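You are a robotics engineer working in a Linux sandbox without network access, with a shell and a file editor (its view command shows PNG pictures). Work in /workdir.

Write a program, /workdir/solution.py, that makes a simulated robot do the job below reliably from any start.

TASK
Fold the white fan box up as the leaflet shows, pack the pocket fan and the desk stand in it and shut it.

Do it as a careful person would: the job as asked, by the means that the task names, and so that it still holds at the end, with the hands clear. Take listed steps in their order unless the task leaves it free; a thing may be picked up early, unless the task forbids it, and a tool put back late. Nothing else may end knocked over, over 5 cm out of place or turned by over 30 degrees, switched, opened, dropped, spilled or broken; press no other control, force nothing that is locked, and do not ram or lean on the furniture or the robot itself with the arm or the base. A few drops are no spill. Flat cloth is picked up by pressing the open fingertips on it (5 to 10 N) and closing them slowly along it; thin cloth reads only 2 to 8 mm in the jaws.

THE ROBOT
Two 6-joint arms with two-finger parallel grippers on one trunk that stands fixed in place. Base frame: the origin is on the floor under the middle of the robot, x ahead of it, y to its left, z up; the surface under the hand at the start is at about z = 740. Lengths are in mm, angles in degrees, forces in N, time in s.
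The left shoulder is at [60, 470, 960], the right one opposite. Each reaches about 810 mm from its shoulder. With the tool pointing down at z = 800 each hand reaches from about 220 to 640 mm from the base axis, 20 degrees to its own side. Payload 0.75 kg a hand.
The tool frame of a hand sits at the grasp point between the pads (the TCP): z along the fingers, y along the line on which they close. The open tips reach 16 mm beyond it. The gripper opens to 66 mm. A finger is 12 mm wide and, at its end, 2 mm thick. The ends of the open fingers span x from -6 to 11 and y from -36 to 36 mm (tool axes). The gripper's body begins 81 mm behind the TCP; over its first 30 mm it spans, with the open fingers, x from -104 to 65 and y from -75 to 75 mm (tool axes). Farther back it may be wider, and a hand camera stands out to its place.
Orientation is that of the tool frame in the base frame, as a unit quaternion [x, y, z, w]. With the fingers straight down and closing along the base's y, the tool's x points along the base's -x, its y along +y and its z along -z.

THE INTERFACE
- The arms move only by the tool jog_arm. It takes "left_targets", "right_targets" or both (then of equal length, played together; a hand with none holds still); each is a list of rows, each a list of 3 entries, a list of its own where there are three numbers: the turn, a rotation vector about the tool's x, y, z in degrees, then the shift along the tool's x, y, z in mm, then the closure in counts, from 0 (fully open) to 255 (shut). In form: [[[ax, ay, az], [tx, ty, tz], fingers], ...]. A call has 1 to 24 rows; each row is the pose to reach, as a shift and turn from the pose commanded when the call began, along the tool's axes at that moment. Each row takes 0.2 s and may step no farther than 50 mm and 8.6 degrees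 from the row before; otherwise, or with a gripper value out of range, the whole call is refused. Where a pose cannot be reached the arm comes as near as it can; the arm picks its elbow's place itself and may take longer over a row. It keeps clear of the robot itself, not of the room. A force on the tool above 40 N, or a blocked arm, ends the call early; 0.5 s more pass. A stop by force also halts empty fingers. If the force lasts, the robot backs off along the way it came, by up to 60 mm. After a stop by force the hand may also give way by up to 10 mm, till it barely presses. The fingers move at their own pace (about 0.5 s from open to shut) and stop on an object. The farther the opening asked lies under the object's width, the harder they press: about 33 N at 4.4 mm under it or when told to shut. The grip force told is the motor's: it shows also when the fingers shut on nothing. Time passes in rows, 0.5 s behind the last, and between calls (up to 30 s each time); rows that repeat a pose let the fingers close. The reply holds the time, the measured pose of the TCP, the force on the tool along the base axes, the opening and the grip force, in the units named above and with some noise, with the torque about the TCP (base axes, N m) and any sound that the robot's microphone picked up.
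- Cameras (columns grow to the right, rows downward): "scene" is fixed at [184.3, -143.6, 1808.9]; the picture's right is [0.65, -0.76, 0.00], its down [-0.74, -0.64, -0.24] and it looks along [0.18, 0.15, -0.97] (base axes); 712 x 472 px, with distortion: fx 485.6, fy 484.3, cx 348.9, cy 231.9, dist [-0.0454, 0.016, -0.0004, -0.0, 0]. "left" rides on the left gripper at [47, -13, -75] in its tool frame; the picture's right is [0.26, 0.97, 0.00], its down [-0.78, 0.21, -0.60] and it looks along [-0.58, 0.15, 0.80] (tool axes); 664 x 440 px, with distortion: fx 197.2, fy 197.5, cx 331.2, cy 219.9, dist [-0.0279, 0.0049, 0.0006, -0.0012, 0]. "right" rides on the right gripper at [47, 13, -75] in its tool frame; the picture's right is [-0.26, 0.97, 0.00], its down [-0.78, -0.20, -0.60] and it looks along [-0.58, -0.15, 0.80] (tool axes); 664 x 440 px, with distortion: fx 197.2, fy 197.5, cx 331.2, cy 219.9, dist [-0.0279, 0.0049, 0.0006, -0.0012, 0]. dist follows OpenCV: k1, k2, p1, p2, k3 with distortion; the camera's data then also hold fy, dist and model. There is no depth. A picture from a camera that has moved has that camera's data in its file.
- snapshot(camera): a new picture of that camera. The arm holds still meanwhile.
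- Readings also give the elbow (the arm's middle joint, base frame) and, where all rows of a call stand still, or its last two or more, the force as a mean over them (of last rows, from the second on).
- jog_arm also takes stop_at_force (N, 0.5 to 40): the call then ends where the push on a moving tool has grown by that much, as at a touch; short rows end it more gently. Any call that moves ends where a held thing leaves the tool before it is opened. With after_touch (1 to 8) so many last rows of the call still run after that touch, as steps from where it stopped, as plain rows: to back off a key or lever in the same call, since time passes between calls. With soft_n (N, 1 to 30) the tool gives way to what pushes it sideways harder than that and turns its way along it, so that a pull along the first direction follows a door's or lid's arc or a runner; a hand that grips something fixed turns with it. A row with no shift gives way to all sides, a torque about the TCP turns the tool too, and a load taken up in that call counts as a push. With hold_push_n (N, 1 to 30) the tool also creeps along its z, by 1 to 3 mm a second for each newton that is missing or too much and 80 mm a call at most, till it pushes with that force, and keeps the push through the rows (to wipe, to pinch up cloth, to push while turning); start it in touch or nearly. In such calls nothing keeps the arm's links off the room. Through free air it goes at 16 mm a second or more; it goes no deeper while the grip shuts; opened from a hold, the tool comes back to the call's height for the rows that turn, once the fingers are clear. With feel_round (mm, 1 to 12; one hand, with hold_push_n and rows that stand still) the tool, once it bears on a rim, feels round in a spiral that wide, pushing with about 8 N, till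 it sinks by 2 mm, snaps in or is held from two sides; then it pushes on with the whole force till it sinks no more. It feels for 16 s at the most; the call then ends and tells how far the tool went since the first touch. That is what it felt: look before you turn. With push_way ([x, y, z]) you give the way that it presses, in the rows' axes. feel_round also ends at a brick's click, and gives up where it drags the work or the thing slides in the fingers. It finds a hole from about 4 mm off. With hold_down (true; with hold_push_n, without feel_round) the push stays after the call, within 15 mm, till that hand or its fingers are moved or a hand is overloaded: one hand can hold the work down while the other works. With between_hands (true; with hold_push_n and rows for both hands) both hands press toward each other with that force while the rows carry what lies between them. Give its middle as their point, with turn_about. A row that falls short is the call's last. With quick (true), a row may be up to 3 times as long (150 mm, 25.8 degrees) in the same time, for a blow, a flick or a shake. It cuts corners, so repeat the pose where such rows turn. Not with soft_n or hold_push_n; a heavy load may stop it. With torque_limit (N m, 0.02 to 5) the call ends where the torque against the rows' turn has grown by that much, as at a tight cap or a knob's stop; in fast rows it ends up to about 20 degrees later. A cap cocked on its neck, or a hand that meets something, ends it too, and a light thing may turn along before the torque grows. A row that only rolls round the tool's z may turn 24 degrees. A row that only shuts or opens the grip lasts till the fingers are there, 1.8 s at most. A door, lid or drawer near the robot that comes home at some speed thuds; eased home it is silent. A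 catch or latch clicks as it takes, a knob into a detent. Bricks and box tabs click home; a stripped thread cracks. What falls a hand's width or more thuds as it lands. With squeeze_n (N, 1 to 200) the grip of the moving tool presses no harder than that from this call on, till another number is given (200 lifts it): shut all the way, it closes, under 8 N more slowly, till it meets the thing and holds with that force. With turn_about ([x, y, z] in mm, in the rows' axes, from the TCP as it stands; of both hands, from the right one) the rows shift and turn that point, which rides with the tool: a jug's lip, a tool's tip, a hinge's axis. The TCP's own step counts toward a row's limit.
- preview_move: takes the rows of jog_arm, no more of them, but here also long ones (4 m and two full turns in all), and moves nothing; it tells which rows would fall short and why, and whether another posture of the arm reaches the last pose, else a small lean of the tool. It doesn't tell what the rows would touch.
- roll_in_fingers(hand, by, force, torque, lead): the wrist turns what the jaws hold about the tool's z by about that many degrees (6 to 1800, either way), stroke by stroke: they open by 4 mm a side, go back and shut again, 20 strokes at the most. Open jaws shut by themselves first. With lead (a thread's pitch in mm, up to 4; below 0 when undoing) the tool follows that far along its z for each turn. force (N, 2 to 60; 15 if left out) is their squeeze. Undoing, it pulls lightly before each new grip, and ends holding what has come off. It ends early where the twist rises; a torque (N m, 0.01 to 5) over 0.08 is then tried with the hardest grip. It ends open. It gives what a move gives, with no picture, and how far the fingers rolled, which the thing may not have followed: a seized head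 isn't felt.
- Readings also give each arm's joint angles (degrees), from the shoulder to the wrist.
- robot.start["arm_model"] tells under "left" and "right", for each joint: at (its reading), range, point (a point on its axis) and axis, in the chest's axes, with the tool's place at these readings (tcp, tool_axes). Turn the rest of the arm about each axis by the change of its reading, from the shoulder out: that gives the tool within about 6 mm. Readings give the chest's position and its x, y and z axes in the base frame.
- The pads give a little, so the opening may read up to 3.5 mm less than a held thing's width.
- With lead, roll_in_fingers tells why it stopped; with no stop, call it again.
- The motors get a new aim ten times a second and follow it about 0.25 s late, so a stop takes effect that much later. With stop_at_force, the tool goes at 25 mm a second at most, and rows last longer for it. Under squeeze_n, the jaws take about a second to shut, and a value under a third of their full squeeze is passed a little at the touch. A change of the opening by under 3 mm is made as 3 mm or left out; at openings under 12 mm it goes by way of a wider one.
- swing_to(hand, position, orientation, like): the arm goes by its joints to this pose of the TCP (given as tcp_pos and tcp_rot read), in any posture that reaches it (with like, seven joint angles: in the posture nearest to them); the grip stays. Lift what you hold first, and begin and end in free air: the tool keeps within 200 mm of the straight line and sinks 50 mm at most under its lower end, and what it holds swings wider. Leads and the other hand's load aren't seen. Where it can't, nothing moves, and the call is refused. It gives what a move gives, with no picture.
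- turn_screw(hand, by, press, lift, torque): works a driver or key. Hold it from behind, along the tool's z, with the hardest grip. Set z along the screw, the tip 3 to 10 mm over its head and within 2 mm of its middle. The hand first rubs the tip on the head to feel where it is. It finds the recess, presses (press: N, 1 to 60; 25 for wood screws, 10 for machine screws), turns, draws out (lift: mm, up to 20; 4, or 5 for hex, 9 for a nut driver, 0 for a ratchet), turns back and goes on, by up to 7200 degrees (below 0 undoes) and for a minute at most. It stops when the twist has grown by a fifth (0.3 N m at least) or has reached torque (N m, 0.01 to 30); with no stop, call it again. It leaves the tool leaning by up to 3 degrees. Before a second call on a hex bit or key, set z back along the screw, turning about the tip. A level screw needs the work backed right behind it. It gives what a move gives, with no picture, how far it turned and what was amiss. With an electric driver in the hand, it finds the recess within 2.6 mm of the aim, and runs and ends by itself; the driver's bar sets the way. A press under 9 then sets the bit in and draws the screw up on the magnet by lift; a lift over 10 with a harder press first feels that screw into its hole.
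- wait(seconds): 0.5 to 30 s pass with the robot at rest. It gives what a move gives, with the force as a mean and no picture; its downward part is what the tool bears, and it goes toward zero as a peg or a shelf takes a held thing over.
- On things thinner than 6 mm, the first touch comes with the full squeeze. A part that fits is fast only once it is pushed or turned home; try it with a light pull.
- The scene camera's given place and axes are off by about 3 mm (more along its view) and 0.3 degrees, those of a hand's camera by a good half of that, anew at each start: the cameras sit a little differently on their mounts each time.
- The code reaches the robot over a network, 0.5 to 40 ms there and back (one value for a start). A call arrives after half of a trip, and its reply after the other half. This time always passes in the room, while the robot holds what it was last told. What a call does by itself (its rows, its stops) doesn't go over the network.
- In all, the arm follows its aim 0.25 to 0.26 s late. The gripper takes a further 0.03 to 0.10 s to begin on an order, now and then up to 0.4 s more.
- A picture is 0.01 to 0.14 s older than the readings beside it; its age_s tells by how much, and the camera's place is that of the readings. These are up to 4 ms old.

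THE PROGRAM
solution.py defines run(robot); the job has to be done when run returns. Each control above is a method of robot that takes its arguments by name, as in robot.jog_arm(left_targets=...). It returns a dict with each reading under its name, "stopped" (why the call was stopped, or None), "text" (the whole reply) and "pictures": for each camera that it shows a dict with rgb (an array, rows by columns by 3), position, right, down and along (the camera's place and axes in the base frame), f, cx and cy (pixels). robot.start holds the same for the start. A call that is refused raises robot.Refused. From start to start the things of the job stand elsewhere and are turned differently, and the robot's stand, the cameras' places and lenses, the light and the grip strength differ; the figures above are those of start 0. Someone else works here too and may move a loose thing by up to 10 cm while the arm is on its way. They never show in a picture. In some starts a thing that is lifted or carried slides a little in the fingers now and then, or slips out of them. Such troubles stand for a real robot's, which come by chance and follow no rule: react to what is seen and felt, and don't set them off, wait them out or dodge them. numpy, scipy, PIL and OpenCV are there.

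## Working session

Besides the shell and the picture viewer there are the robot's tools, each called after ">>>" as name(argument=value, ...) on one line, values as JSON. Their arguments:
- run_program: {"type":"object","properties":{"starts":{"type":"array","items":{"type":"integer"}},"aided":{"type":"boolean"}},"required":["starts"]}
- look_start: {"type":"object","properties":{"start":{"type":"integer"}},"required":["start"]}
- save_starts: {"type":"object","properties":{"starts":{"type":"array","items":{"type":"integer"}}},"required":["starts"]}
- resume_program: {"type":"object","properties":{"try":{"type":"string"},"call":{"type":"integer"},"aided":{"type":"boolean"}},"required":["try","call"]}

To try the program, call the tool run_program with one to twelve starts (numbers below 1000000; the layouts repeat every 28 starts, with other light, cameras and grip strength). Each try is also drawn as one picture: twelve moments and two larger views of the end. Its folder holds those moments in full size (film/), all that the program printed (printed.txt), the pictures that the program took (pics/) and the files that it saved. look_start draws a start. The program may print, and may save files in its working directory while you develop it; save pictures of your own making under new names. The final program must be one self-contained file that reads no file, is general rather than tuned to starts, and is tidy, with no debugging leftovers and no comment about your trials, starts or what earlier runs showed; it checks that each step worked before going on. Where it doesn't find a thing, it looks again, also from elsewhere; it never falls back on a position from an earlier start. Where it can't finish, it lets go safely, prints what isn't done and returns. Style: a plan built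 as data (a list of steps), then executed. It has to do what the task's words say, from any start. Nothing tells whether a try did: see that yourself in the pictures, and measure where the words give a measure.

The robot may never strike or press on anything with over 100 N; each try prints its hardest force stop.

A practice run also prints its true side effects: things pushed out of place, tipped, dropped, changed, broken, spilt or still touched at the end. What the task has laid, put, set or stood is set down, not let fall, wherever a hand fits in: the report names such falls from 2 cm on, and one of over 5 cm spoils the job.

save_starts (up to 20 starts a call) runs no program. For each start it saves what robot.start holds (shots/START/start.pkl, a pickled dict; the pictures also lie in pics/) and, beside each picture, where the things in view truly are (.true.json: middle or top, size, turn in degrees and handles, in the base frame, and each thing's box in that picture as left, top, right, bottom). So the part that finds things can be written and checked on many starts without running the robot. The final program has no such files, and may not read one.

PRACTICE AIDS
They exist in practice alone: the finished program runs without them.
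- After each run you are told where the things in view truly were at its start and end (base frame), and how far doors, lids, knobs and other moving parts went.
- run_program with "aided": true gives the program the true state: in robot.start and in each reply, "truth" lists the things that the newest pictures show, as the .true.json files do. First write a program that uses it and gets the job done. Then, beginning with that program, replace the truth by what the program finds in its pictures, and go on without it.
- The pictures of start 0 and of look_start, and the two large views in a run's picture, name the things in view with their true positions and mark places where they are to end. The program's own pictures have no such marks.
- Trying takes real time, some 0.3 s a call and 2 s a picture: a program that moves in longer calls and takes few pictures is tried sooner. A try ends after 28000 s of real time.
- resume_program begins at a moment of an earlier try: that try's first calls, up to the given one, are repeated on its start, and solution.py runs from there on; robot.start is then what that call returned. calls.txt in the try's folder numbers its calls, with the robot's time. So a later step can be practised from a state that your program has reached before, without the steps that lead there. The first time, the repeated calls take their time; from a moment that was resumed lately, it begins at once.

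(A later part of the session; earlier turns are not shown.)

```bash
cd /workdir; cat src/p4*.py src/p5*.py
```

```text
# ---------------------------------------------------------------- arms

JOINTS = [0, 1, 3, 4, 5, 6]
TIP, TIP_HALF, OPEN = pose([3.4, 0, 16.35]), 5, 66
DOWN = np.diag([-1., 1, -1])
# Per joint: degrees of sag and of unread flex per N m of weight, degrees of friction, N m per degree.
SAG, FLEX = np.array([0, .114, .125, .6, .2, .8]), np.array([0, 0, 0, 0, .45, 0])
FRICTION, STIFFNESS = np.array([.03, .88, .5, .17, .26, .15]), np.array([3, 4.4, 4, .85, 2.5, .6])

Aim = namedtuple('Aim', 'pose width push', defaults=(None, None, None))


class Slipped(Trouble):
    """What the jaws held has left them."""


def attitude(facing, lean=0, tilt=0):
    """A hand whose fingers point down and, by lean, toward facing; its jaws close across that way."""
    return turn([0, 0, facing]) @ turn([tilt, 0, 0]) @ turn([0, -lean, 0]) @ DOWN


def finger_at(point, R, finger=0, width=OPEN):
    """The pose that puts the lowest corner of one fingertip (+1 or -1 along the tool's y) at point."""
    return pose(point - R[:, 1] * finger * width / 2 + R[:, 0] * TIP_HALF * np.clip(8 * R[2, 0], -1, 1), R)


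def pushing(x, y, z):
    return Aim(push=(x, y, z))


class Arm:
    """One arm: where its fingertips truly are, and which orders take them to a pose with a push."""

    def __init__(self, name, start):
        model, chest = start['arm_model'][name], np.array(start['chest position'])
        self.name, self.zero, self.limits = name, np.array(model['at'])[JOINTS], np.array(model['range'])[JOINTS]
        self.points, self.axes = np.array(model['point'])[JOINTS] + chest, normed(np.array(model['axis'])[JOINTS])
        self.home = pose(model['tcp'] + chest, Rotation.from_matrix(np.array(model['tool_axes']).T).as_matrix())
        tool = pose(start[name + '_tcp_pos'], Rotation.from_quat(start[name + '_tcp_rot']).as_matrix())
        self.mount, self.mount_error = inv(tool) @ camera_pose(start['pictures'][name]), np.eye(4)
        self.offsets, self.bias, self.closure = np.zeros(6), np.zeros((2, 6)), 0
        self.read(start)
        self.let_be()

    def read(self, reply):
        angles = np.array(reply[self.name + '_joint angles'])[JOINTS]
        T, J = self.jacobian(angles)
        miss = reply[self.name + '_tcp_pos'] - T[:3, 3]
        self.angles = angles + J[:3].T @ np.linalg.solve(J[:3] @ J[:3].T + 2.7 * np.eye(3), miss)
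        self.width, self.grip_force = reply[self.name + '_grip_width'], reply[self.name + '_gripper_force']

    def let_be(self, ordered=None):
        """Takes the place where the arm stands as its aim."""
        self.aim, self.way, self.push = self.angles, np.zeros(6), np.zeros(3)
        self.ordered = self.order() if ordered is None else ordered

    def chain(self, angles):
        M, points, axes = np.eye(4), [], []
        for point, axis, angle in zip(self.points, self.axes, angles - self.zero):
            points.append(apply(M, point))
            axes.append(M[:3, :3] @ axis)
            R = turn(axis * angle)
            M = M @ pose(point - R @ point, R)
        return M @ self.home, np.array(points), np.array(axes)

    def jacobian(self, angles):
        T, points, axes = self.chain(angles)
        return T, np.r_[np.radians(np.cross(axes, T[:3, 3] - points)).T, axes.T]

    def torques(self, angles, push=(0, 0, 0)):
        """The torques on the joints from the arm's weight and for a push of the fingertips."""
        T, p, axes = self.chain(angles)
        centres = np.array([(p[1] + p[2]) / 2, .4 * p[2] + .6 * p[3], (p[3] + p[4]) / 2, (p[4] + p[5]) / 2,
                            apply(T, [-15, 0, -95])])
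        borne = np.triu(np.ones((6, 6)))[:, 1:] * [.8, .75, .4, .1, .8]
        levers = borne @ centres - borne.sum(1)[:, None] * p
        return ((axes * np.cross(levers, [0, 0, -9.81])).sum(1) / 1000,
                (axes * np.cross((T @ TIP)[:3, 3] - p, push)).sum(1) / 1000)

    def errors(self, angles):
        return self.offsets + FLEX * self.torques(angles)[0]

    def tip(self, angles=None):
        angles = self.angles if angles is None else angles
        return self.chain(angles + self.errors(angles))[0] @ TIP

    def eye(self, angles=None):
        return self.tip(angles) @ inv(TIP) @ self.mount @ self.mount_error

    def lag(self):
        return (self.tip(self.aim) - self.tip())[:3, 3]

    def solve(self, tip, angles):
        """The joint readings that put the fingertips at a pose, in the posture of the readings given."""
        goal, scale = tip @ inv(TIP), np.array([1, 1, 1, 3.5, 3.5, 3.5])
        for _ in range(40):
            T, J = self.jacobian(angles + self.errors(angles))
            miss, J = gap(goal, T) * scale, J * scale[:, None]
            if np.abs(miss).max() < .05:
                break
            step = np.linalg.solve(J.T @ J + .008 * np.eye(6), J.T @ miss)
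            angles = np.clip(angles + step * min(1, 23 / np.abs(step).max()), *(self.limits + (2.5, -2.5)).T)
        if np.linalg.norm(miss) > 1 or angles[2] < 14:
            raise Trouble(f'the {self.name} arm cannot reach {tip[:3, 3].round()}')
        return angles

    def reaches(self, tip):
        try:
            shoulder, elbow = self.solve(tip, self.aim)[1:3]
        except Trouble:
            return False
        return shoulder < 64.5 and elbow > 21

    def order(self):
        """The tool pose to order so that the soft joints come to rest at their aim."""
        weight, push = self.torques(self.aim, self.push)
        bias = np.where(self.way > 0, *self.bias) * np.abs(self.way)
        return self.chain(self.aim + FRICTION * self.way - SAG * weight + bias + push / STIFFNESS)[0]

    def plan(self, aims, frame, step, swing):
        """Rows (order, closure) that lead through aims given in frame; the last becomes the arm's aim."""
        rows, here, closure = [], self.tip(self.aim), self.closure
        for aim in aims:
            aim = aim if isinstance(aim, Aim) else Aim(aim)
            there = here if aim.pose is None else frame @ aim.pose
            closures = closure, closure if aim.width is None else 255 * (1 - aim.width / OPEN)
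            pushes = self.push, self.push if aim.push is None else frame[:3, :3] @ aim.push
            count = parts_for(here, there, step, swing)
            for t in np.arange(1, count + 1) / count:
                angles = self.solve(blend(here, there, t), self.aim)
                self.way = np.clip(self.way + (angles - self.aim) / .06, -1, 1)
                self.aim, self.push = angles, (1 - t) * pushes[0] + t * pushes[1]
                rows.append((self.order(), (1 - t) * closures[0] + t * closures[1]))
            here, closure = there, closures[1]
        return rows


def parts_for(A, B, step, swing):
    d = gap(B, A)
    return max(1, int(np.ceil(max(np.linalg.norm(d[:3]) / step, np.linalg.norm(d[3:]) / swing))))


def row_for(move, closure):
    return [turn_of(move[:3, :3]).tolist(), move[:3, 3].tolist(), int(round(closure))]


class Hands:
    """Moves both arms. Poses and pushes are given in the box frame unless another is named."""

    def __init__(self, robot):
        self.robot, self.box, self.clicks = robot, level(0, 0, 0), 0
        self.arms = {hand: Arm(hand, robot.start) for hand in HANDS}

    def call(self, control, **arguments):
        try:
            reply = getattr(self.robot, control)(**arguments)
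        except self.robot.Refused as refusal:
            raise Trouble(f'{control} was refused: {refusal}') from refusal
        if 'left_tcp_pos' in reply:
            for arm in self.arms.values():
                arm.read(reply)
        self.clicks += sum(line.count('click') for line in reply['text'].split('\n') if 'heard' in line)
        return reply

    def wait(self, seconds):
        self.call('wait', seconds=seconds)

    def swing(self, hand, tip):
        """Goes by the joints to a pose in the base frame; from then on the arm's order is known exactly."""
        arm = self.arms[hand]
        angles = arm.solve(tip, arm.angles)
        tool = arm.chain(angles)[0]
        self.call('swing_to', hand=hand, position=tool[:3, 3].tolist(), like=np.insert(angles, 2, 0).tolist(),
                  orientation=Rotation.from_matrix(tool[:3, :3]).as_quat().tolist())
        arm.let_be(tool)

    def play(self, rows, **options):
        """Sends each hand's rows, split into steps and calls of the size that the robot takes."""
        rows = {hand: [(self.arms[hand].ordered, self.arms[hand].closure)] + own for hand, own in rows.items()}
        fine = []
        for before, after in zip(zip(*rows.values()), list(zip(*rows.values()))[1:]):
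            count = max(parts_for(a[0], b[0], 48, 8.4) for a, b in zip(before, after))
            fine += [[(blend(a[0], b[0], (k + 1) / count), b[1]) for a, b in zip(before, after)] for k in range(count)]
        for part in np.array_split(np.arange(len(fine)), int(np.ceil(len(fine) / 24))):
            orders = {}
            for i, hand in enumerate(rows):
                arm = self.arms[hand]
                orders[hand] = [arm.ordered] + [fine[k][i][0] for k in part]
                options[hand + '_targets'] = [row_for(inv(arm.ordered) @ fine[k][i][0], fine[k][i][1]) for k in part]
                arm.ordered, arm.closure = fine[part[-1]][i]
            self.check_played(self.call('jog_arm', **options), orders)

    def check_played(self, reply, orders):
        """Raises if a call ended early, after noting which order each arm is left with."""
        shortfalls = re.findall(r'(left|right) hand out of reach.*?\(row (\d+).*?short by ([\d.]+) mm and ([\d.]+)', reply['text'])
        if not reply['stopped'] and not shortfalls:
            return
        standing = {hand: arm.ordered for hand, arm in self.arms.items()}
        for _, row, *_ in shortfalls:
            standing.update({hand: own[int(row)] for hand, own in orders.items()})
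        for hand, row, *short in shortfalls:
            wanted, before = orders[hand][int(row)], orders[hand][int(row) - 1]
            whole = np.linalg.norm(gap(wanted, before).reshape(2, 3), axis=1)
            standing[hand] = blend(wanted, before, min(1, (np.array(short, float) / (whole + .1)).max()))
        for hand, arm in self.arms.items():
            arm.let_be(None if reply['stopped'] else standing[hand])
        reason = str(reply['stopped'] or 'a pose was out of reach')
        raise (Slipped if 'left the tool' in reason else Trouble)(reason)

    def go(self, frame=None, step=30, swing=7, rest=0, squeeze=None, **paths):
        frame = self.box if frame is None else frame
        rows = {hand: self.arms[hand].plan(aims, frame, step, swing) for hand, aims in paths.items()}
        count = max(map(len, rows.values())) + rest
        self.play({hand: own + own[-1:] * (count - len(own)) for hand, own in rows.items()},
                  **({'squeeze_n': squeeze} if squeeze else {}))

    def grip(self, hand, width, squeeze=200, rest=3):
        self.go(rest=rest, squeeze=squeeze, **{hand: [Aim(width=width)]})

    def follow(self, most, step=5, **paths):
        """Goes through aims one at a time and adds up to most N (or so many per hand and axis) against the lag."""
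        trims = {hand: np.zeros(3) for hand in paths}
        for aims in zip(*paths.values()):
            self.go(step=step, **{hand: [aim._replace(push=aim.push + trims[hand])] for hand, aim in zip(paths, aims)})
            for hand in paths:
                limit = np.array(most[hand] if isinstance(most, dict) else most)
                trims[hand] = np.clip(trims[hand] + .3 * self.arms[hand].lag() @ self.box[:3, :3], -limit, limit)

    def press_on(self, hand, most, tries=4):
        """Pushes harder the way the hand is pushing, with most N at most, till it has got to its aim."""
        arm = self.arms[hand]
        way = normed(arm.push)
        for _ in range(tries):
            lag, force = way @ arm.lag(), way @ arm.push
            more = np.clip(.5 * lag, .3 - force, most - force)
            if abs(lag) < 1 or abs(more) < .2:
                return
            arm.push = arm.push + more * way
            if lag > 0:
                arm.way = np.sign(np.round(arm.solve(pose(3 * way) @ arm.tip(arm.aim), arm.aim) - arm.aim, 1))
            self.play({hand: [(arm.order(), arm.closure)]})

    def settle(self, hand):
        """Takes a hand in free air to within a millimetre of its aim and learns its joints' friction."""
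        arm = self.arms[hand]
        for _ in range(3):
            if np.linalg.norm(arm.lag()) < 1:
                return
            miss = arm.aim - arm.angles
            arm.bias = np.clip(arm.bias + .6 * miss * [arm.way > .9, arm.way < -.9], -.5, .5)
            arm.way = np.sign(miss) * (np.abs(miss) > .07)
            self.play({hand: [(arm.order(), arm.closure)]})

    def aimed(self, hand):
        arm = self.arms[hand]
        return inv(self.box) @ arm.tip(arm.aim)

    def risen(self, hand, height):
        T = self.aimed(hand)
        T[2, 3] = max(T[2, 3], height)
        return T

    def lift_off(self, *hands, height=110):
        self.go(step=12, **{hand: [pushing(0, 0, 0), self.risen(hand, 25), self.risen(hand, height)] for hand in hands})

    def can_pass(self, hand, tips):
        """Whether an arm reaches these poses in the base frame without stretching or meeting the robot itself."""
        arm = self.arms[hand]
        if not all(map(arm.reaches, tips)):
            return False
        rows = [row_for(inv(arm.ordered) @ arm.chain(arm.solve(tip, arm.aim))[0], 0) for tip in tips]
        return 'fall short' not in self.call('preview_move', **{hand + '_targets': rows})['text']

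    def lean_for(self, hand, least, poses_at, frame=None):
        """The smallest lean, from least on, with which the arm reaches all poses_at(lean) without stretching."""
        frame, arm, leans = self.box if frame is None else frame, self.arms[hand], span(least, least + 35, 5)
        return next((lean for lean in leans if all(arm.reaches(frame @ T) for T in poses_at(lean))), leans[-1])


# ---------------------------------------------------------------- what is known of the work

PARKED = {hand: pose([310, SIDE[hand] * 400, TABLE + 230], attitude(-15 * SIDE[hand], 12)) for hand in HANDS}
# Poses of the left hand (x, y, height, facing, lean, roll) from which its camera sees the flat blank.
CALIBRATION_POSES = [(330, 200, 130, -90, 0, 0), (400, 160, 90, -50, 20, 30), (330, 60, 130, -90, 20, -50),
                     (440, 40, 110, -45, 35, -30), (320, -30, 110, -80, 30, 40), (300, 120, 90, -120, 10, 0)]
# Poses of the left hand (x, y, facing) from which its camera sees its half of the table.
LOOKOUTS = [(310, 400, -15), (450, 380, 0), (400, 300, -80), (400, 480, -90)]


class Job(Hands):
    """The hands with what the cameras have shown: the box's place and folds, the fan and the stand."""

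    def __init__(self, robot):
        super().__init__(robot)
        self.folds, self.fixed, self.peaks = dict.fromkeys(BLANK.hinges, 0.), {'rim'}, {}
        self.seen, self.places, self.packed_fan, self.first_x, self.attempt = dict(self.folds), {}, None, None, 0
        self.scene_error, self.calibrated = np.eye(4), False
        self.casts = {camera: [] for camera in ('scene',) + HANDS}

    def eye_of(self, camera, picture, angles=None):
        return camera_pose(picture) @ self.scene_error if camera == 'scene' else self.arms[camera].eye(angles)

    def snap(self, camera):
        picture = self.call('snapshot', camera=camera)['pictures'][camera]
        self.casts[camera].append(colour_cast(picture))
        return View(camera, picture, self.eye_of(camera, picture), np.median(self.casts[camera], 0))

    def fix(self, **folds):
        """Notes folds that a catch holds; they are not looked for again."""
        self.folds.update(folds)
        self.fixed.update(folds)

    def park(self):
        for hand in HANDS:
            self.swing(hand, PARKED[hand])

    def look_out(self, hand, k):
        x, y, facing = LOOKOUTS[k]
        self.go(np.eye(4), step=45, **{hand: [pose([x, SIDE[hand] * y, TABLE + 230], attitude(SIDE[hand] * facing, 12))]})
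        return self.snap(hand)

    def calibrate(self, sightings):
        """Fits the joints' offsets and the cameras' errors to (view, joint readings) of the flat blank."""
        box, seen = self.box, []
        for view, angles in sightings:
            view.eye = self.eye_of(view.camera, view.picture, angles)
            fit = fit_card([view], box, self.folds, [1e-3] * 3, {}, [(30, 30, 30, 10, 10, 10)], (40, 25, 15, 8, 4, 2.5, 2.5))
            if fit.found > 60 and fit.share > .55:
                spread = np.linalg.inv(fit.knowledge[-6:, -6:]) + np.diag([.4] * 3 + [.08] * 3) ** 2
                seen.append((view, angles, inv(box) @ fit.eyes[0], np.linalg.cholesky(np.linalg.inv(spread)).T))
        doubt = np.r_[50, 50, 20, 3, 3, 5, .3, .3, .3, [1, 1, 1, 2, 2, 2.5, .3, .3, .3, .2, .2, .2] * 2]

        def misfit(x):
            self.box, self.scene_error = box @ level(*x[:3], z=0), twist(x[3:9])
            for arm, own in zip(self.arms.values(), x[9:].reshape(2, 12)):
                arm.offsets, arm.mount_error = own[:6], twist(own[6:])
            return np.concatenate([x / doubt] + [
                weight @ gap(inv(self.box @ eye) @ self.eye_of(view.camera, view.picture, angles), np.eye(4))
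                for view, angles, eye, weight in seen])

        solution = least_squares(misfit, np.zeros(len(doubt)), x_scale=doubt, loss='soft_l1', f_scale=3, max_nfev=12)
        good = np.linalg.norm(misfit(solution.x)[len(doubt):].reshape(-1, 6), axis=1) < 10
        return all(sum(ok for ok, (view, *_) in zip(good, seen) if view.camera == hand) >= 5 for hand in HANDS)

    def best_reading(self, views, wanted):
        """Reads the views as expected; if that fits badly, also with less of the last change and the box elsewhere."""
        ears = {name: self.folds[name] for name in EARS if BLANK.panels[name].parent in wanted}
        bounds = {name: angle + 30 for name, angle in {**wanted, **ears}.items() if name not in self.fixed}
        fits = []
        for moved in (False, True):
            for part in (1, .5, 0) if bounds else (1,):
                folds = {**self.folds, **{name: part * self.folds[name] + (1 - part) * self.seen[name] for name in bounds}}
                fits.append(read_card(views, search_box(views, folds) if moved else self.box, folds, bounds, self.fixed))
                if fits[-1].share > .75:
                    return fits[-1]
        return max(fits, key=lambda fit: fit.found * fit.share)

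    def survey(self, wanted=None, hands=HANDS, behind=110):
        """Looks at the box from the front and from behind, and finds it anew if it is not where it was."""
        for last in (False, True):
            stand = level(*np.clip(place_of(self.box), (300, -120, -20), (440, 150, 20)))
            self.go(step=40, **{hand: [self.risen(hand, 150), Aim(inv(self.box) @ stand @ pose(
                [0, 110 if hand == 'left' else -behind, 170], attitude(-90 * SIDE[hand], 27)), OPEN)] for hand in hands})
            views = [self.snap(camera) for camera in ('scene', *hands)]
            fit = self.best_reading(views, wanted or {})
            shift = np.linalg.norm(gap(fit.box, self.box)[:2])
            if fit.share > .45 and fit.found > 100:
                self.box, self.folds, self.seen = fit.box, fit.folds, dict(fit.folds)
                if shift < 30 or last:
                    return views
        raise Trouble('the box does not look as it should')

    def glance(self, hand):
        """Corrects the box's place by the camera of a hand that is about to touch it."""
        view = self.snap(hand)
        fit = fit_card([view], self.box, self.folds, (6, 6, 2), {}, [(.5, .5, .5, .1, .1, .1)])
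        if fit.share >= .45 and fit.found > 50:
            self.box = fit.box
        elif fit.share < .45 and fit.sought > 30:
            fit = read_card([self.snap('scene'), view], self.box, self.folds, {}, self.fixed)
            if fit.share < .45 or np.linalg.norm(gap(fit.box, self.box)[:2]) > 12:
                raise Trouble('the box is no longer where it was')

    def watch(self, hand, *guesses):
        """Reads the box's place, the lid and the flap while the hands stay at work, from the likeliest guess at them."""
        views, eye_doubt = [self.snap('scene'), self.snap(hand)], [(1.5, 1.5, 2, .15, .15, .15), (.5, .5, .5, .1, .1, .1)]
        fits = [fit_card(views, self.box, {**self.folds, **guess}, (3, 3, 1), {'flap': 1, **dict.fromkeys(guess, 8)}, eye_doubt,
                         (25, 15, 8, 4, 2.5, 2.5)) for guess in guesses]
        fit = max(fits, key=lambda fit: fit.found * fit.share)
        if fit.share < .45:
            raise Trouble('the box does not look as it should')
        self.box, self.folds = fit.box, fit.folds

    def seek(self, name, views, places):
        """The best of the places for a thing; the white stand is not looked for on the white card."""
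        if name == 'stand':
            card = apply(self.box, BLANK.footprint(self.folds)[0])
            places = places[cKDTree(card[:, :2]).query(places[:, :2])[0] > 25]
        return find_thing(views, name, places) if len(places) else (0, None)

    def locate(self, name, hand):
        """Finds the fan or the stand on the table, from more and more places till it shows well."""
        places, views = grid(span(170, 730, 10), span(-650, 650, 10), THINGS[name].turns), []
        for looker, k in [(looker, k) for looker in (hand, OTHER[hand]) for k in range(len(LOOKOUTS))]:
            views.append(self.look_out(looker, k))
            score, place = self.seek(name, views + [self.snap('scene')] * (k == 0), places)
            if score > THINGS[name].clear_score:
                self.places[name] = place
                return
        raise Trouble(f'the {name} was not found')

    def still_lies(self, name, hand, close=False):
        """Looks for a thing from a hand above it and notes its place; from close by, too little shows to refine that."""
        before = self.places[name]
        near = before + grid(span(-130, 130, 10), span(-130, 130, 10), THINGS[name].turns)
        score, place = self.seek(name, [self.snap(hand)], near)
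        shift = np.abs(outline_of(name, place) - outline_of(name, before)).max()
        if close and score > .35 and shift < 24:
            return True
        if score < THINGS[name].clear_score - .1:
            self.go(**{hand: [self.risen(hand, 150)]})
            self.locate(name, hand)
            return False
        self.places[name] = place
        return shift < 10


def get_bearings(job):
    """Finds the blank, calibrates both arms on it, and finds the fan and the stand."""
    job.park()
    scene = job.snap('scene')
    rough = search_box([scene] + [job.look_out(hand, 2) for hand in HANDS if job.attempt], job.folds)
    fit = read_card([scene], rough, job.folds, {})
    if fit.found < 50:
        raise Trouble('the blank was not found')
    job.box = fit.box
    job.first_x = job.first_x or job.box[0, 3]
    sightings = [(scene, None)]
    for hand in HANDS:
        arm, s, own = job.arms[hand], SIDE[hand], []
        for x, y, z, facing, lean, roll in CALIBRATION_POSES:
            position = [x, s * y + np.clip(job.box[1, 3] - 30, -150, 120) / 2, TABLE + z]
            job.go(np.eye(4), step=45, **{hand: [pose(position, attitude(s * facing, lean) @ turn([0, 0, s * roll]))]})
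            own.append((job.snap(hand), arm.angles))
        job.go(np.eye(4), step=45, **{hand: [PARKED[hand]]})
        arm.mount = fit_mount([view for view, _ in own], arm.mount)
        sightings += own
    if not (job.calibrate(sightings) or job.calibrate(sightings)):
        raise Trouble('the pictures of the blank do not agree')
    job.locate('fan', 'left')
    job.locate('stand', 'right')
    job.calibrated = True
```

```bash
cd /workdir; sed -n 1,330p src/p6*.py
```

```text
# ---------------------------------------------------------------- holding and sliding the blank

def hold(job, hand, u, v, lean=30, force=18, width=6, height=CARD):
    """Presses the card down with one hand's fingertips."""
    def at(z, lean):
        return finger_at((u, v, height + z), attitude(-90 * SIDE[hand], lean))

    lean = job.lean_for(hand, lean, lambda lean: (at(0, lean), at(110, lean)))
    job.go(**{hand: [at(110, lean)]})
    job.glance(hand)
    job.go(**{hand: [Aim(at(80, lean), width), at(25, lean)]})
    job.go(step=8, **{hand: [at(6, lean), at(0, lean), pushing(0, 0, -force / 2), pushing(0, 0, -force)]})


def slide(job, goal, force=10):
    """Slides the blank over the table to goal, under the fingertips of both hands."""
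    beyond = blend(job.box, goal, 1.08)
    spots = {'left': 10 if job.folds['inner'] > 7 else 150, 'right': -195}
    skew = np.tan(np.radians(np.clip(place_of(job.box)[2], -35, 35))) / 2

    def at(hand, z, lean):
        return finger_at((max(skew * spots[hand], 0), spots[hand], CARD + z), attitude(-90 * SIDE[hand], lean))

    leans = {hand: job.lean_for(hand, 10, lambda lean: [frame @ at(hand, z, lean) for frame in (job.box, beyond) for z in (0, 110)],
                                np.eye(4)) for hand in HANDS}
    job.go(**{hand: [at(hand, 110, leans[hand])] for hand in HANDS})
    job.glance('left')
    job.go(**{hand: [Aim(at(hand, 80, leans[hand]), 20), at(hand, 25, leans[hand])] for hand in HANDS})
    job.go(step=8, **{hand: [at(hand, 6, leans[hand]), at(hand, 0, leans[hand]), pushing(0, 0, -force / 2),
                             pushing(0, 0, -force)] for hand in HANDS})
    paths = {}
    for hand in HANDS:
        tips = [blend(job.box, beyond, t) @ job.aimed(hand) for t in np.linspace(0, 1, 11)]
        pulls = [.8 * force * (B - A)[:2, 3] / max(np.linalg.norm((B - A)[:2, 3]), .6) for A, B in zip(tips, tips[1:])]
        paths[hand] = [Aim(T, None, (*pull, -force)) for T, pull in zip(tips[1:], pulls)]
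    job.go(np.eye(4), step=12, rest=2, **paths)
    job.box = goal
    job.go(**{hand: [pushing(0, 0, -force)] for hand in HANDS})
    job.lift_off(*HANDS)


def drag(job, goal):
    """Draws the box over the table to goal by its rolled front wall."""
    grasp = pose([0, RIM_V, RIM_Z - 22], attitude(0, 10))
    job.go(left=[Aim(pose([0, 0, 110]) @ grasp, OPEN)])
    job.glance('left')
    job.go(left=[Aim(pose([0, 0, 45]) @ grasp, 32)])
    job.go(step=10, left=[grasp])
    job.grip('left', 0, squeeze=20, rest=5)
    job.box = goal
    job.go(step=12, swing=3, rest=2, left=[grasp])
    job.grip('left', 32)
    job.lift_off('left')


# Where the box is to stand for a step, and by how much it may lie nearer, farther or turned.
Station = namedtuple('Station', 'x yaw nearer farther turned')
FAR, NEAR, MIDDLE = Station(332, -8, 15, 12, 4), Station(422, -8, 4, 10, 4), Station(405, -7, 3, 8, 4)
FRONT, TURNED, FREE = Station(395, -7, 25, 18, 7), Station(400, 10, 6, 16, 4), Station(395, 6, 25, 25, 10)


def place_for(job, station):
    """A station's place; it moves out and to the left where the table may begin too far from the robot."""
    x = max(station.x, min(job.first_x - 95, 365))
    return x, 30 + 2 * (x - station.x), station.yaw


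def bring_to(job, station):
    place = place_for(job, station)
    for leeway in (0, 3, 6, 15):
        dx, dy, dyaw = place_of(job.box) - place
        if max(-dx - station.nearer, dx - station.farther, abs(dy) - 20, 2 * (abs(dyaw) - station.turned)) <= leeway:
            return
        (drag if 'front' in job.fixed else slide)(job, level(*place))
        job.survey()
    raise Trouble('the blank does not slide to its place')


# ---------------------------------------------------------------- bending a flat panel up

# A crease's frame has x outward along the flat panel; the hand faces along its y (way = 1) or against it.
Crease = namedtuple('Crease', 'place length hand way pinch bend holder rest_angle')
Pinch = namedtuple('Pinch', 'along lean slant roll opening squeeze', defaults=[OPEN, 14])
Bend = namedtuple('Bend', 'along lean peak dwell ramp force lift most', defaults=[None] * 4)
WING = Pinch(0, 15, 2.9, 34, squeeze=17), Bend(0, 15, 172, 4, 10, 2.5, 2.5, 8), (0, 0, 15), 97
CREASES = {
    'far side': Crease((126.5, 0, 0), 53.2, 'left', -1, Pinch(35, 25, 2.5, 30), Bend(35, 30, 148, 10, 6, 2.5, 2.5, 10), (-45, -17), 88),
    'near side': Crease((-126.5, 0, 180), 53.2, 'left', 1, Pinch(-45, 0, 2.5, 30), Bend(-35, 15, 148, 10, 6, 2.5, 2.5, 9), (45, -17), 88),
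    'inner': Crease((0, 123.9, 90), 51.6, 'left', -1, Pinch(30, 0, 2.6, 43, 60), Bend(-30, 5, 90, 4, 10, 6, 1, 16), (-25, -52, 45), 35),
    'far wing': Crease((122, -191, 0), 45, 'right', 1, *WING),
    'near wing': Crease((-122, -191, 180), 45, 'right', -1, *WING),
    'flap': Crease((0, -235.2, -90), 44.5, 'right', 1, WING[0]._replace(squeeze=21), Bend(0, 5, 120, 3), (0, 0, 15), 66)}
# Degrees of slant and newtons of squeeze that are added to a pinch, try after try.
PINCH_TRIES = (0, 0), (0, 4), (.6, 0), (-.5, 4)
SPRING_SET = .575


def pinch_up(job, crease, slant, squeeze):
    """Pinches a flat panel between its edge and a finger pressed on its neighbour, and rolls it up a little."""
    hand, arm, (along, lean, _, roll, opening, _) = crease.hand, job.arms[crease.hand], crease.pinch

    def go(*aims, **options):
        job.go(job.box @ level(*crease.place, z=0), **options, **{hand: aims})

    def at(tilt, x, z, width, lean):
        return finger_at((x, along, z), turn([0, tilt, 0]) @ attitude(90 * crease.way, lean), crease.way, width)

    x = crease.length + 6 - opening
    at = partial(at, lean=job.lean_for(hand, lean, lambda lean: (at(slant, x, 95, OPEN, lean), at(-roll, x, 0, 50, lean)),
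                                       job.box @ level(*crease.place, z=0)))
    go(Aim(at(slant, x, 95, OPEN), OPEN))
    job.glance(hand)
    go(Aim(at(slant, x, 25, opening), opening))
    go(at(slant, x, 10, opening), step=8)
    job.settle(hand)
    go(at(slant, x, CARD, opening), pushing(0, 0, -6), step=3)
    go(Aim(None, crease.length + 1, (-3, 0, -6)), rest=3, squeeze=30)
    width = arm.width
    x = (inv(job.box @ level(*crease.place, z=0)) @ arm.tip())[0, 3] - width / 2
    try:
        go(Aim(at(slant, x, CARD + 1.5, width), None, (0, 0, -10)), Aim(at(slant, x, CARD, width), None, (0, 0, -15)),
           pushing(0, 0, -20))
        job.grip(hand, crease.length - 8, squeeze=squeeze)
        go(*[Aim(at(tilt, x, CARD, width), None, (-2, 0, -20)) for tilt in (-8, -roll)], swing=1.7)
        job.wait(2)
        go(at(-.75 * roll, x, CARD, width), at(-roll / 2, x, CARD, width), pushing(0, 0, 0), step=6, swing=5)
    except Slipped:
        pass
    go(*[Aim(at(-roll / 2, x - 8, 6, OPEN), OPEN, (0, 0, 0))] * 3, at(-roll / 2, x - 8, 25, OPEN), at(0, x - 8, 70, OPEN),
       step=4, squeeze=200)


def bend_over(job, crease, angle, peak):
    """Bends a panel that stands at angle on to peak with the outer finger, and keeps it there a while."""
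    hand, length, (along, lean, _, dwell, ramp, force, lift, most) = crease.hand, crease.length, crease.bend

    def go(*aims, **options):
        job.go(job.box @ level(*crease.place, z=0), **options, **{hand: aims})

    def at(x, z, lean):
        return finger_at((x, along, z), turn([0, ramp, 0]) @ attitude(90 * crease.way, lean), -crease.way)

    def under(angle, effort=1, depth=15):
        (c, s), pad = unit(angle), unit(85 - ramp)
        if angle < 85 - ramp:
            edge = np.array([length * c + HALF * s, HALF + length * s - HALF * c])
            point = edge - pad * min(depth, (edge[1] - 2) / pad[1])
        else:
            point = (length - depth) * c + HALF * s, HALF + (length - depth) * s - HALF * c
        push = -force * s - np.interp(angle, [35, 65], [7, 0]), 0, lift * c * np.interp(angle, [30, 60], [.3, 1])
        return Aim(at(*point), None, effort * np.array(push))

    at = partial(at, lean=job.lean_for(hand, lean, lambda lean: [at(length + 10, z, lean) for z in (0, 95)],
                                       job.box @ level(*crease.place, z=0)))
    outside, low, first = (length + 10, 2.5, 8) if angle < 55 else (length * unit(angle)[0] + 28, length - 15, 66)
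    go(Aim(at(outside, 95), OPEN))
    job.glance(hand)
    go(at(outside, low + 18))
    go(at(outside, low), step=6)
    go(*[under(a) for a in span(first, 66, 6)], step=5)
    go(*[under(a) for a in np.linspace(66, peak, 11)], step=8, rest=1)
    job.press_on(hand, most, 2)
    for _ in range(dwell // 2):
        job.press_on(hand, most, 1)
        job.wait(1.3)
    clear = max(22, length * unit(SPRING_SET * peak - 15)[0] + 12)
    go(*[under(a, 0) for a in np.linspace(peak, 75, 7)], at(clear, length - 15), at(clear, length + 30), step=14)


def wring_over(job, crease, angle, peak, opening=30):
    """Takes a panel that stands at angle by its faces and turns it about its crease; a low one is taken twice."""
    hand, length, (along, lean, _, dwell, *_) = crease.hand, crease.length, crease.bend

    def go(*aims, **options):
        job.go(job.box @ level(*crease.place, z=0), **options, **{hand: aims})

    def at(slope, point, finger=0, lean=0):
        R = turn([0, 90 - slope, 0]) @ attitude(90 * crease.way, lean)
        return finger_at((point[0], along, HALF + point[1]), R, finger, opening)

    at = partial(at, lean=job.lean_for(hand, lean, lambda lean: [at(a, 20 * unit(a), 0, lean) for a in (50, peak)],
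                                       job.box @ level(*crease.place, z=0)))
    go(Aim(at(90, (length, 95)), OPEN))
    job.glance(hand)
    for goal in (72, peak) if angle < 35 else (peak,):
        slope, edge = max(angle, 50), length * unit(angle) + HALF * unit(angle - 90)
        depth = min(24, (edge[1] - 1) / unit(slope)[1])
        tip, outer = edge - depth * unit(slope), -crease.way
        go(Aim(at(slope, tip + (12, 0) + 45 * unit(slope), outer), opening))
        go(at(slope, tip + (12, 0), outer), at(slope, tip + (1, 0), outer), step=7)
        go(Aim(at(slope, (length - depth) * unit(slope)), 0), step=2, rest=5, squeeze=30)
        if goal == peak:
            job.lift_off(OTHER[hand])
            job.go(**{OTHER[hand]: [pose([0, -130 * SIDE[hand], 150], attitude(90 * SIDE[hand], 27))]})
        with suppress(Slipped):
            go(*[Aim(at(a, (length - depth) * unit(a)), None, (0, 0, -3)) for a in np.linspace(slope, goal, 6)], swing=5)
            job.wait(dwell)
            angle = SPRING_SET * goal
            go(*[Aim(at(a, (length - depth) * unit(a)), None, (0, 0, 0)) for a in np.linspace(goal, max(angle, 50), 4)])
        job.grip(hand, opening)
        job.go(step=15, **{hand: [job.aimed(hand) @ pose([0, 0, -45])]})


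def fold_panel(job, name, bend=bend_over, enough=7):
    """Pinches a panel up till it stands at enough degrees to get under it, and bends it past its place."""
    crease = CREASES[name]

    def keep_down():
        if not job.arms[OTHER[crease.hand]].push.any():
            hold(job, OTHER[crease.hand], *crease.holder)

    for slant, squeeze in PINCH_TRIES:
        if job.folds[name] < enough:
            keep_down()
            pinch_up(job, crease, crease.pinch.slant + slant, crease.pinch.squeeze + squeeze)
            job.folds[name] = 12
            job.survey({name: 12}, [crease.hand], behind=270)
    if job.folds[name] < 7:
        raise Trouble(f'the {name} did not come up from the table')
    keep_down()
    peak = job.peaks.get(name, crease.bend.peak)
    if name in job.peaks and job.folds[name] > crease.rest_angle / 2:
        peak = min(peak + np.clip((crease.rest_angle - job.folds[name]) / SPRING_SET, 0, 20), 176)
    bend(job, crease, job.folds[name], peak)
    job.peaks[name], job.folds[name] = peak, crease.rest_angle
    job.lift_off(OTHER[crease.hand])


# ---------------------------------------------------------------- the ears and the side walls

def fold_ear(job, name, peak, radius=43, height=17):
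    """Swings an ear of a standing side wall inward with the corner of the outer finger."""
    su, sv = 1 if 'far' in name else -1, 1 if 'front' in name else -1
    hand = 'left' if sv > 0 else 'right'

    def at(angle, lean, z=height, off=HALF, force=0):
        (c, s), width = unit(angle), np.interp(angle, [-30, 0, 45], [OPEN, 44, 34])
        R = attitude(-sv * (90 - su * np.interp(angle, [70, 155], [0, 55])), lean)
        point = np.array([su * (127.5 - radius * s + off * c), sv * (60.7 + radius * c + off * s), z])
        return Aim(pose(point - R[:, 1] * su * sv * width / 2 + R[:, 0] * TIP_HALF, R), width,
                   (-su * c * force, -sv * s * force, 0))

    first = int(np.clip(job.folds[name] - 3, -33, -15))
    hold(job, OTHER[hand], -45 * su, -17 * sv)
    at = partial(at, lean=job.lean_for(hand, 22, lambda lean: [at(first, lean, 110, 16).pose] + [
        at(a, lean).pose for a in (first, 45, 90, peak)]))
    job.go(**{hand: [at(first, z=110, off=16)]})
    job.glance(hand)
    job.go(**{hand: [at(first, z=68, off=16)]})
    job.go(step=12, **{hand: [at(first, off=16)]})
    peak += 4 * job.attempt
    job.go(step=7, **{hand: [at(a, force=1.5 * (a > 0)) for a in (*range(first, peak - 8, 15), peak)]})
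    job.press_on(hand, 8)
    job.wait(3)
    job.go(step=12, **{hand: [at(a) for a in (135, 120, 100, 80)] + [at(75, off=12), at(75, z=90, off=12)]})
    job.folds[name] = 85
    job.go(**{hand: [pose([0, 130 * sv, 150], attitude(-90 * sv, 27))]})
    job.lift_off(OTHER[hand])


def square_side(job, name):
    """Pushes a side wall upright again, as folding its ears leaves it leaning outward."""
    su = 1 if 'far' in name else -1

    def at(u, z, lean):
        return Aim(finger_at((su * u, 35, z), attitude(-90, lean), su, 60), 60)

    hold(job, 'right', -45 * su, -17)
    at = partial(at, lean=job.lean_for('left', 30, lambda lean: [at(150, z, lean).pose for z in (39, 100)]))
    job.go(left=[at(150, 100)])
    job.glance('left')
    job.go(step=10, left=[at(150, 39)])
    job.go(step=4, rest=3, left=[at(123 - 2 * job.attempt, 39)])
    job.go(step=8, left=[at(145, 39), at(145, 90)])
    job.folds[name] = 89
    job.go(left=[pose([0, 130, 150], attitude(-90, 27))])
    job.lift_off('right')


# ---------------------------------------------------------------- the rolled front wall

RIM_V, RIM_Z, BASE_HOLDER = 60.8, 55.9, (-30, -12, 38)


def on_inner(front, rim, inner, r):
    """(v, z) of the point on the inner wall's under side that is r from its crease, and the way it bends."""
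    angle = front + rim + inner
    point = (64.1, HALF) + 53.1 * unit(front) + 6.7 * unit(front + rim) + r * unit(angle) + HALF * unit(angle - 90)
    return point, angle


def inner_edge(job):
    return on_inner(job.folds['front'], job.folds['rim'], job.folds['inner'], 54.6)[0]


def raise_front(job, u=30):
    """Bends the front wall up against the ears with the outer finger under the creased inner wall."""
    def at(v, z, push=(0, 0)):
        return Aim(finger_at((u, v, z), attitude(0, 5, -27), 1), OPEN, np.r_[0, push])

    def under(front):
        point, angle = on_inner(front, 5, 72, 10)
        return at(*point, np.interp(front, [0, 30, 90], [11, 9, 8]) * unit(angle + 75))

    hold(job, 'right', *BASE_HOLDER)
    v, z = inner_edge(job)
    job.go(left=[at(v + 12, 110)])
    job.glance('left')
    job.go(step=12, left=[at(v + 12, z + 5), at(v + 4, z - 8), at(140, 10), at(130, 10)])
    job.follow(5, left=[under(front) for front in (0, 8, 16, 26, 38, 50, 62, 74, 83, 87)])
    job.go(step=10, left=[under(front)._replace(push=(0, 0, 0)) for front in (75, 60, 48)] + [at(125, 55), at(135, 115)])
    job.folds['front'] = 45
    job.lift_off('right')


def on_wall(v, z, push=(0, 0), width=OPEN):
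    """The left hand astride the front wall, with its inner fingertip at (v, z)."""
    return Aim(finger_at((30, v, z), attitude(0, 5), -1, width), width, np.r_[0, push])


def lay_inner_over(job, last):
    """Pushes the front wall up by the inner wall and bends that over the ears; returns the aims it went through."""
    rim, bend = job.folds['rim'], job.folds['rim'] + job.folds['inner']
    stages = [(job.folds['front'], 0, bend, 1), (62, 2, bend + 6, 2), (74, 3, bend + 13, 3), (84, 5, bend + 23, 4),
              (86, 6, bend + 34, 5)] + [(88, 9, angle, 6) for angle in span(last - 22, last, 11) if angle > bend + 41]
    path = []
    for front, give, angle, force in stages:
        (v, z), angle = on_inner(front, rim + give, min(angle, max(last, bend)) - rim - give, 40)
        path.append(on_wall(v + 2 * unit(angle)[1], z, force * unit(angle + 85)))
    hold(job, 'right', *BASE_HOLDER)
```

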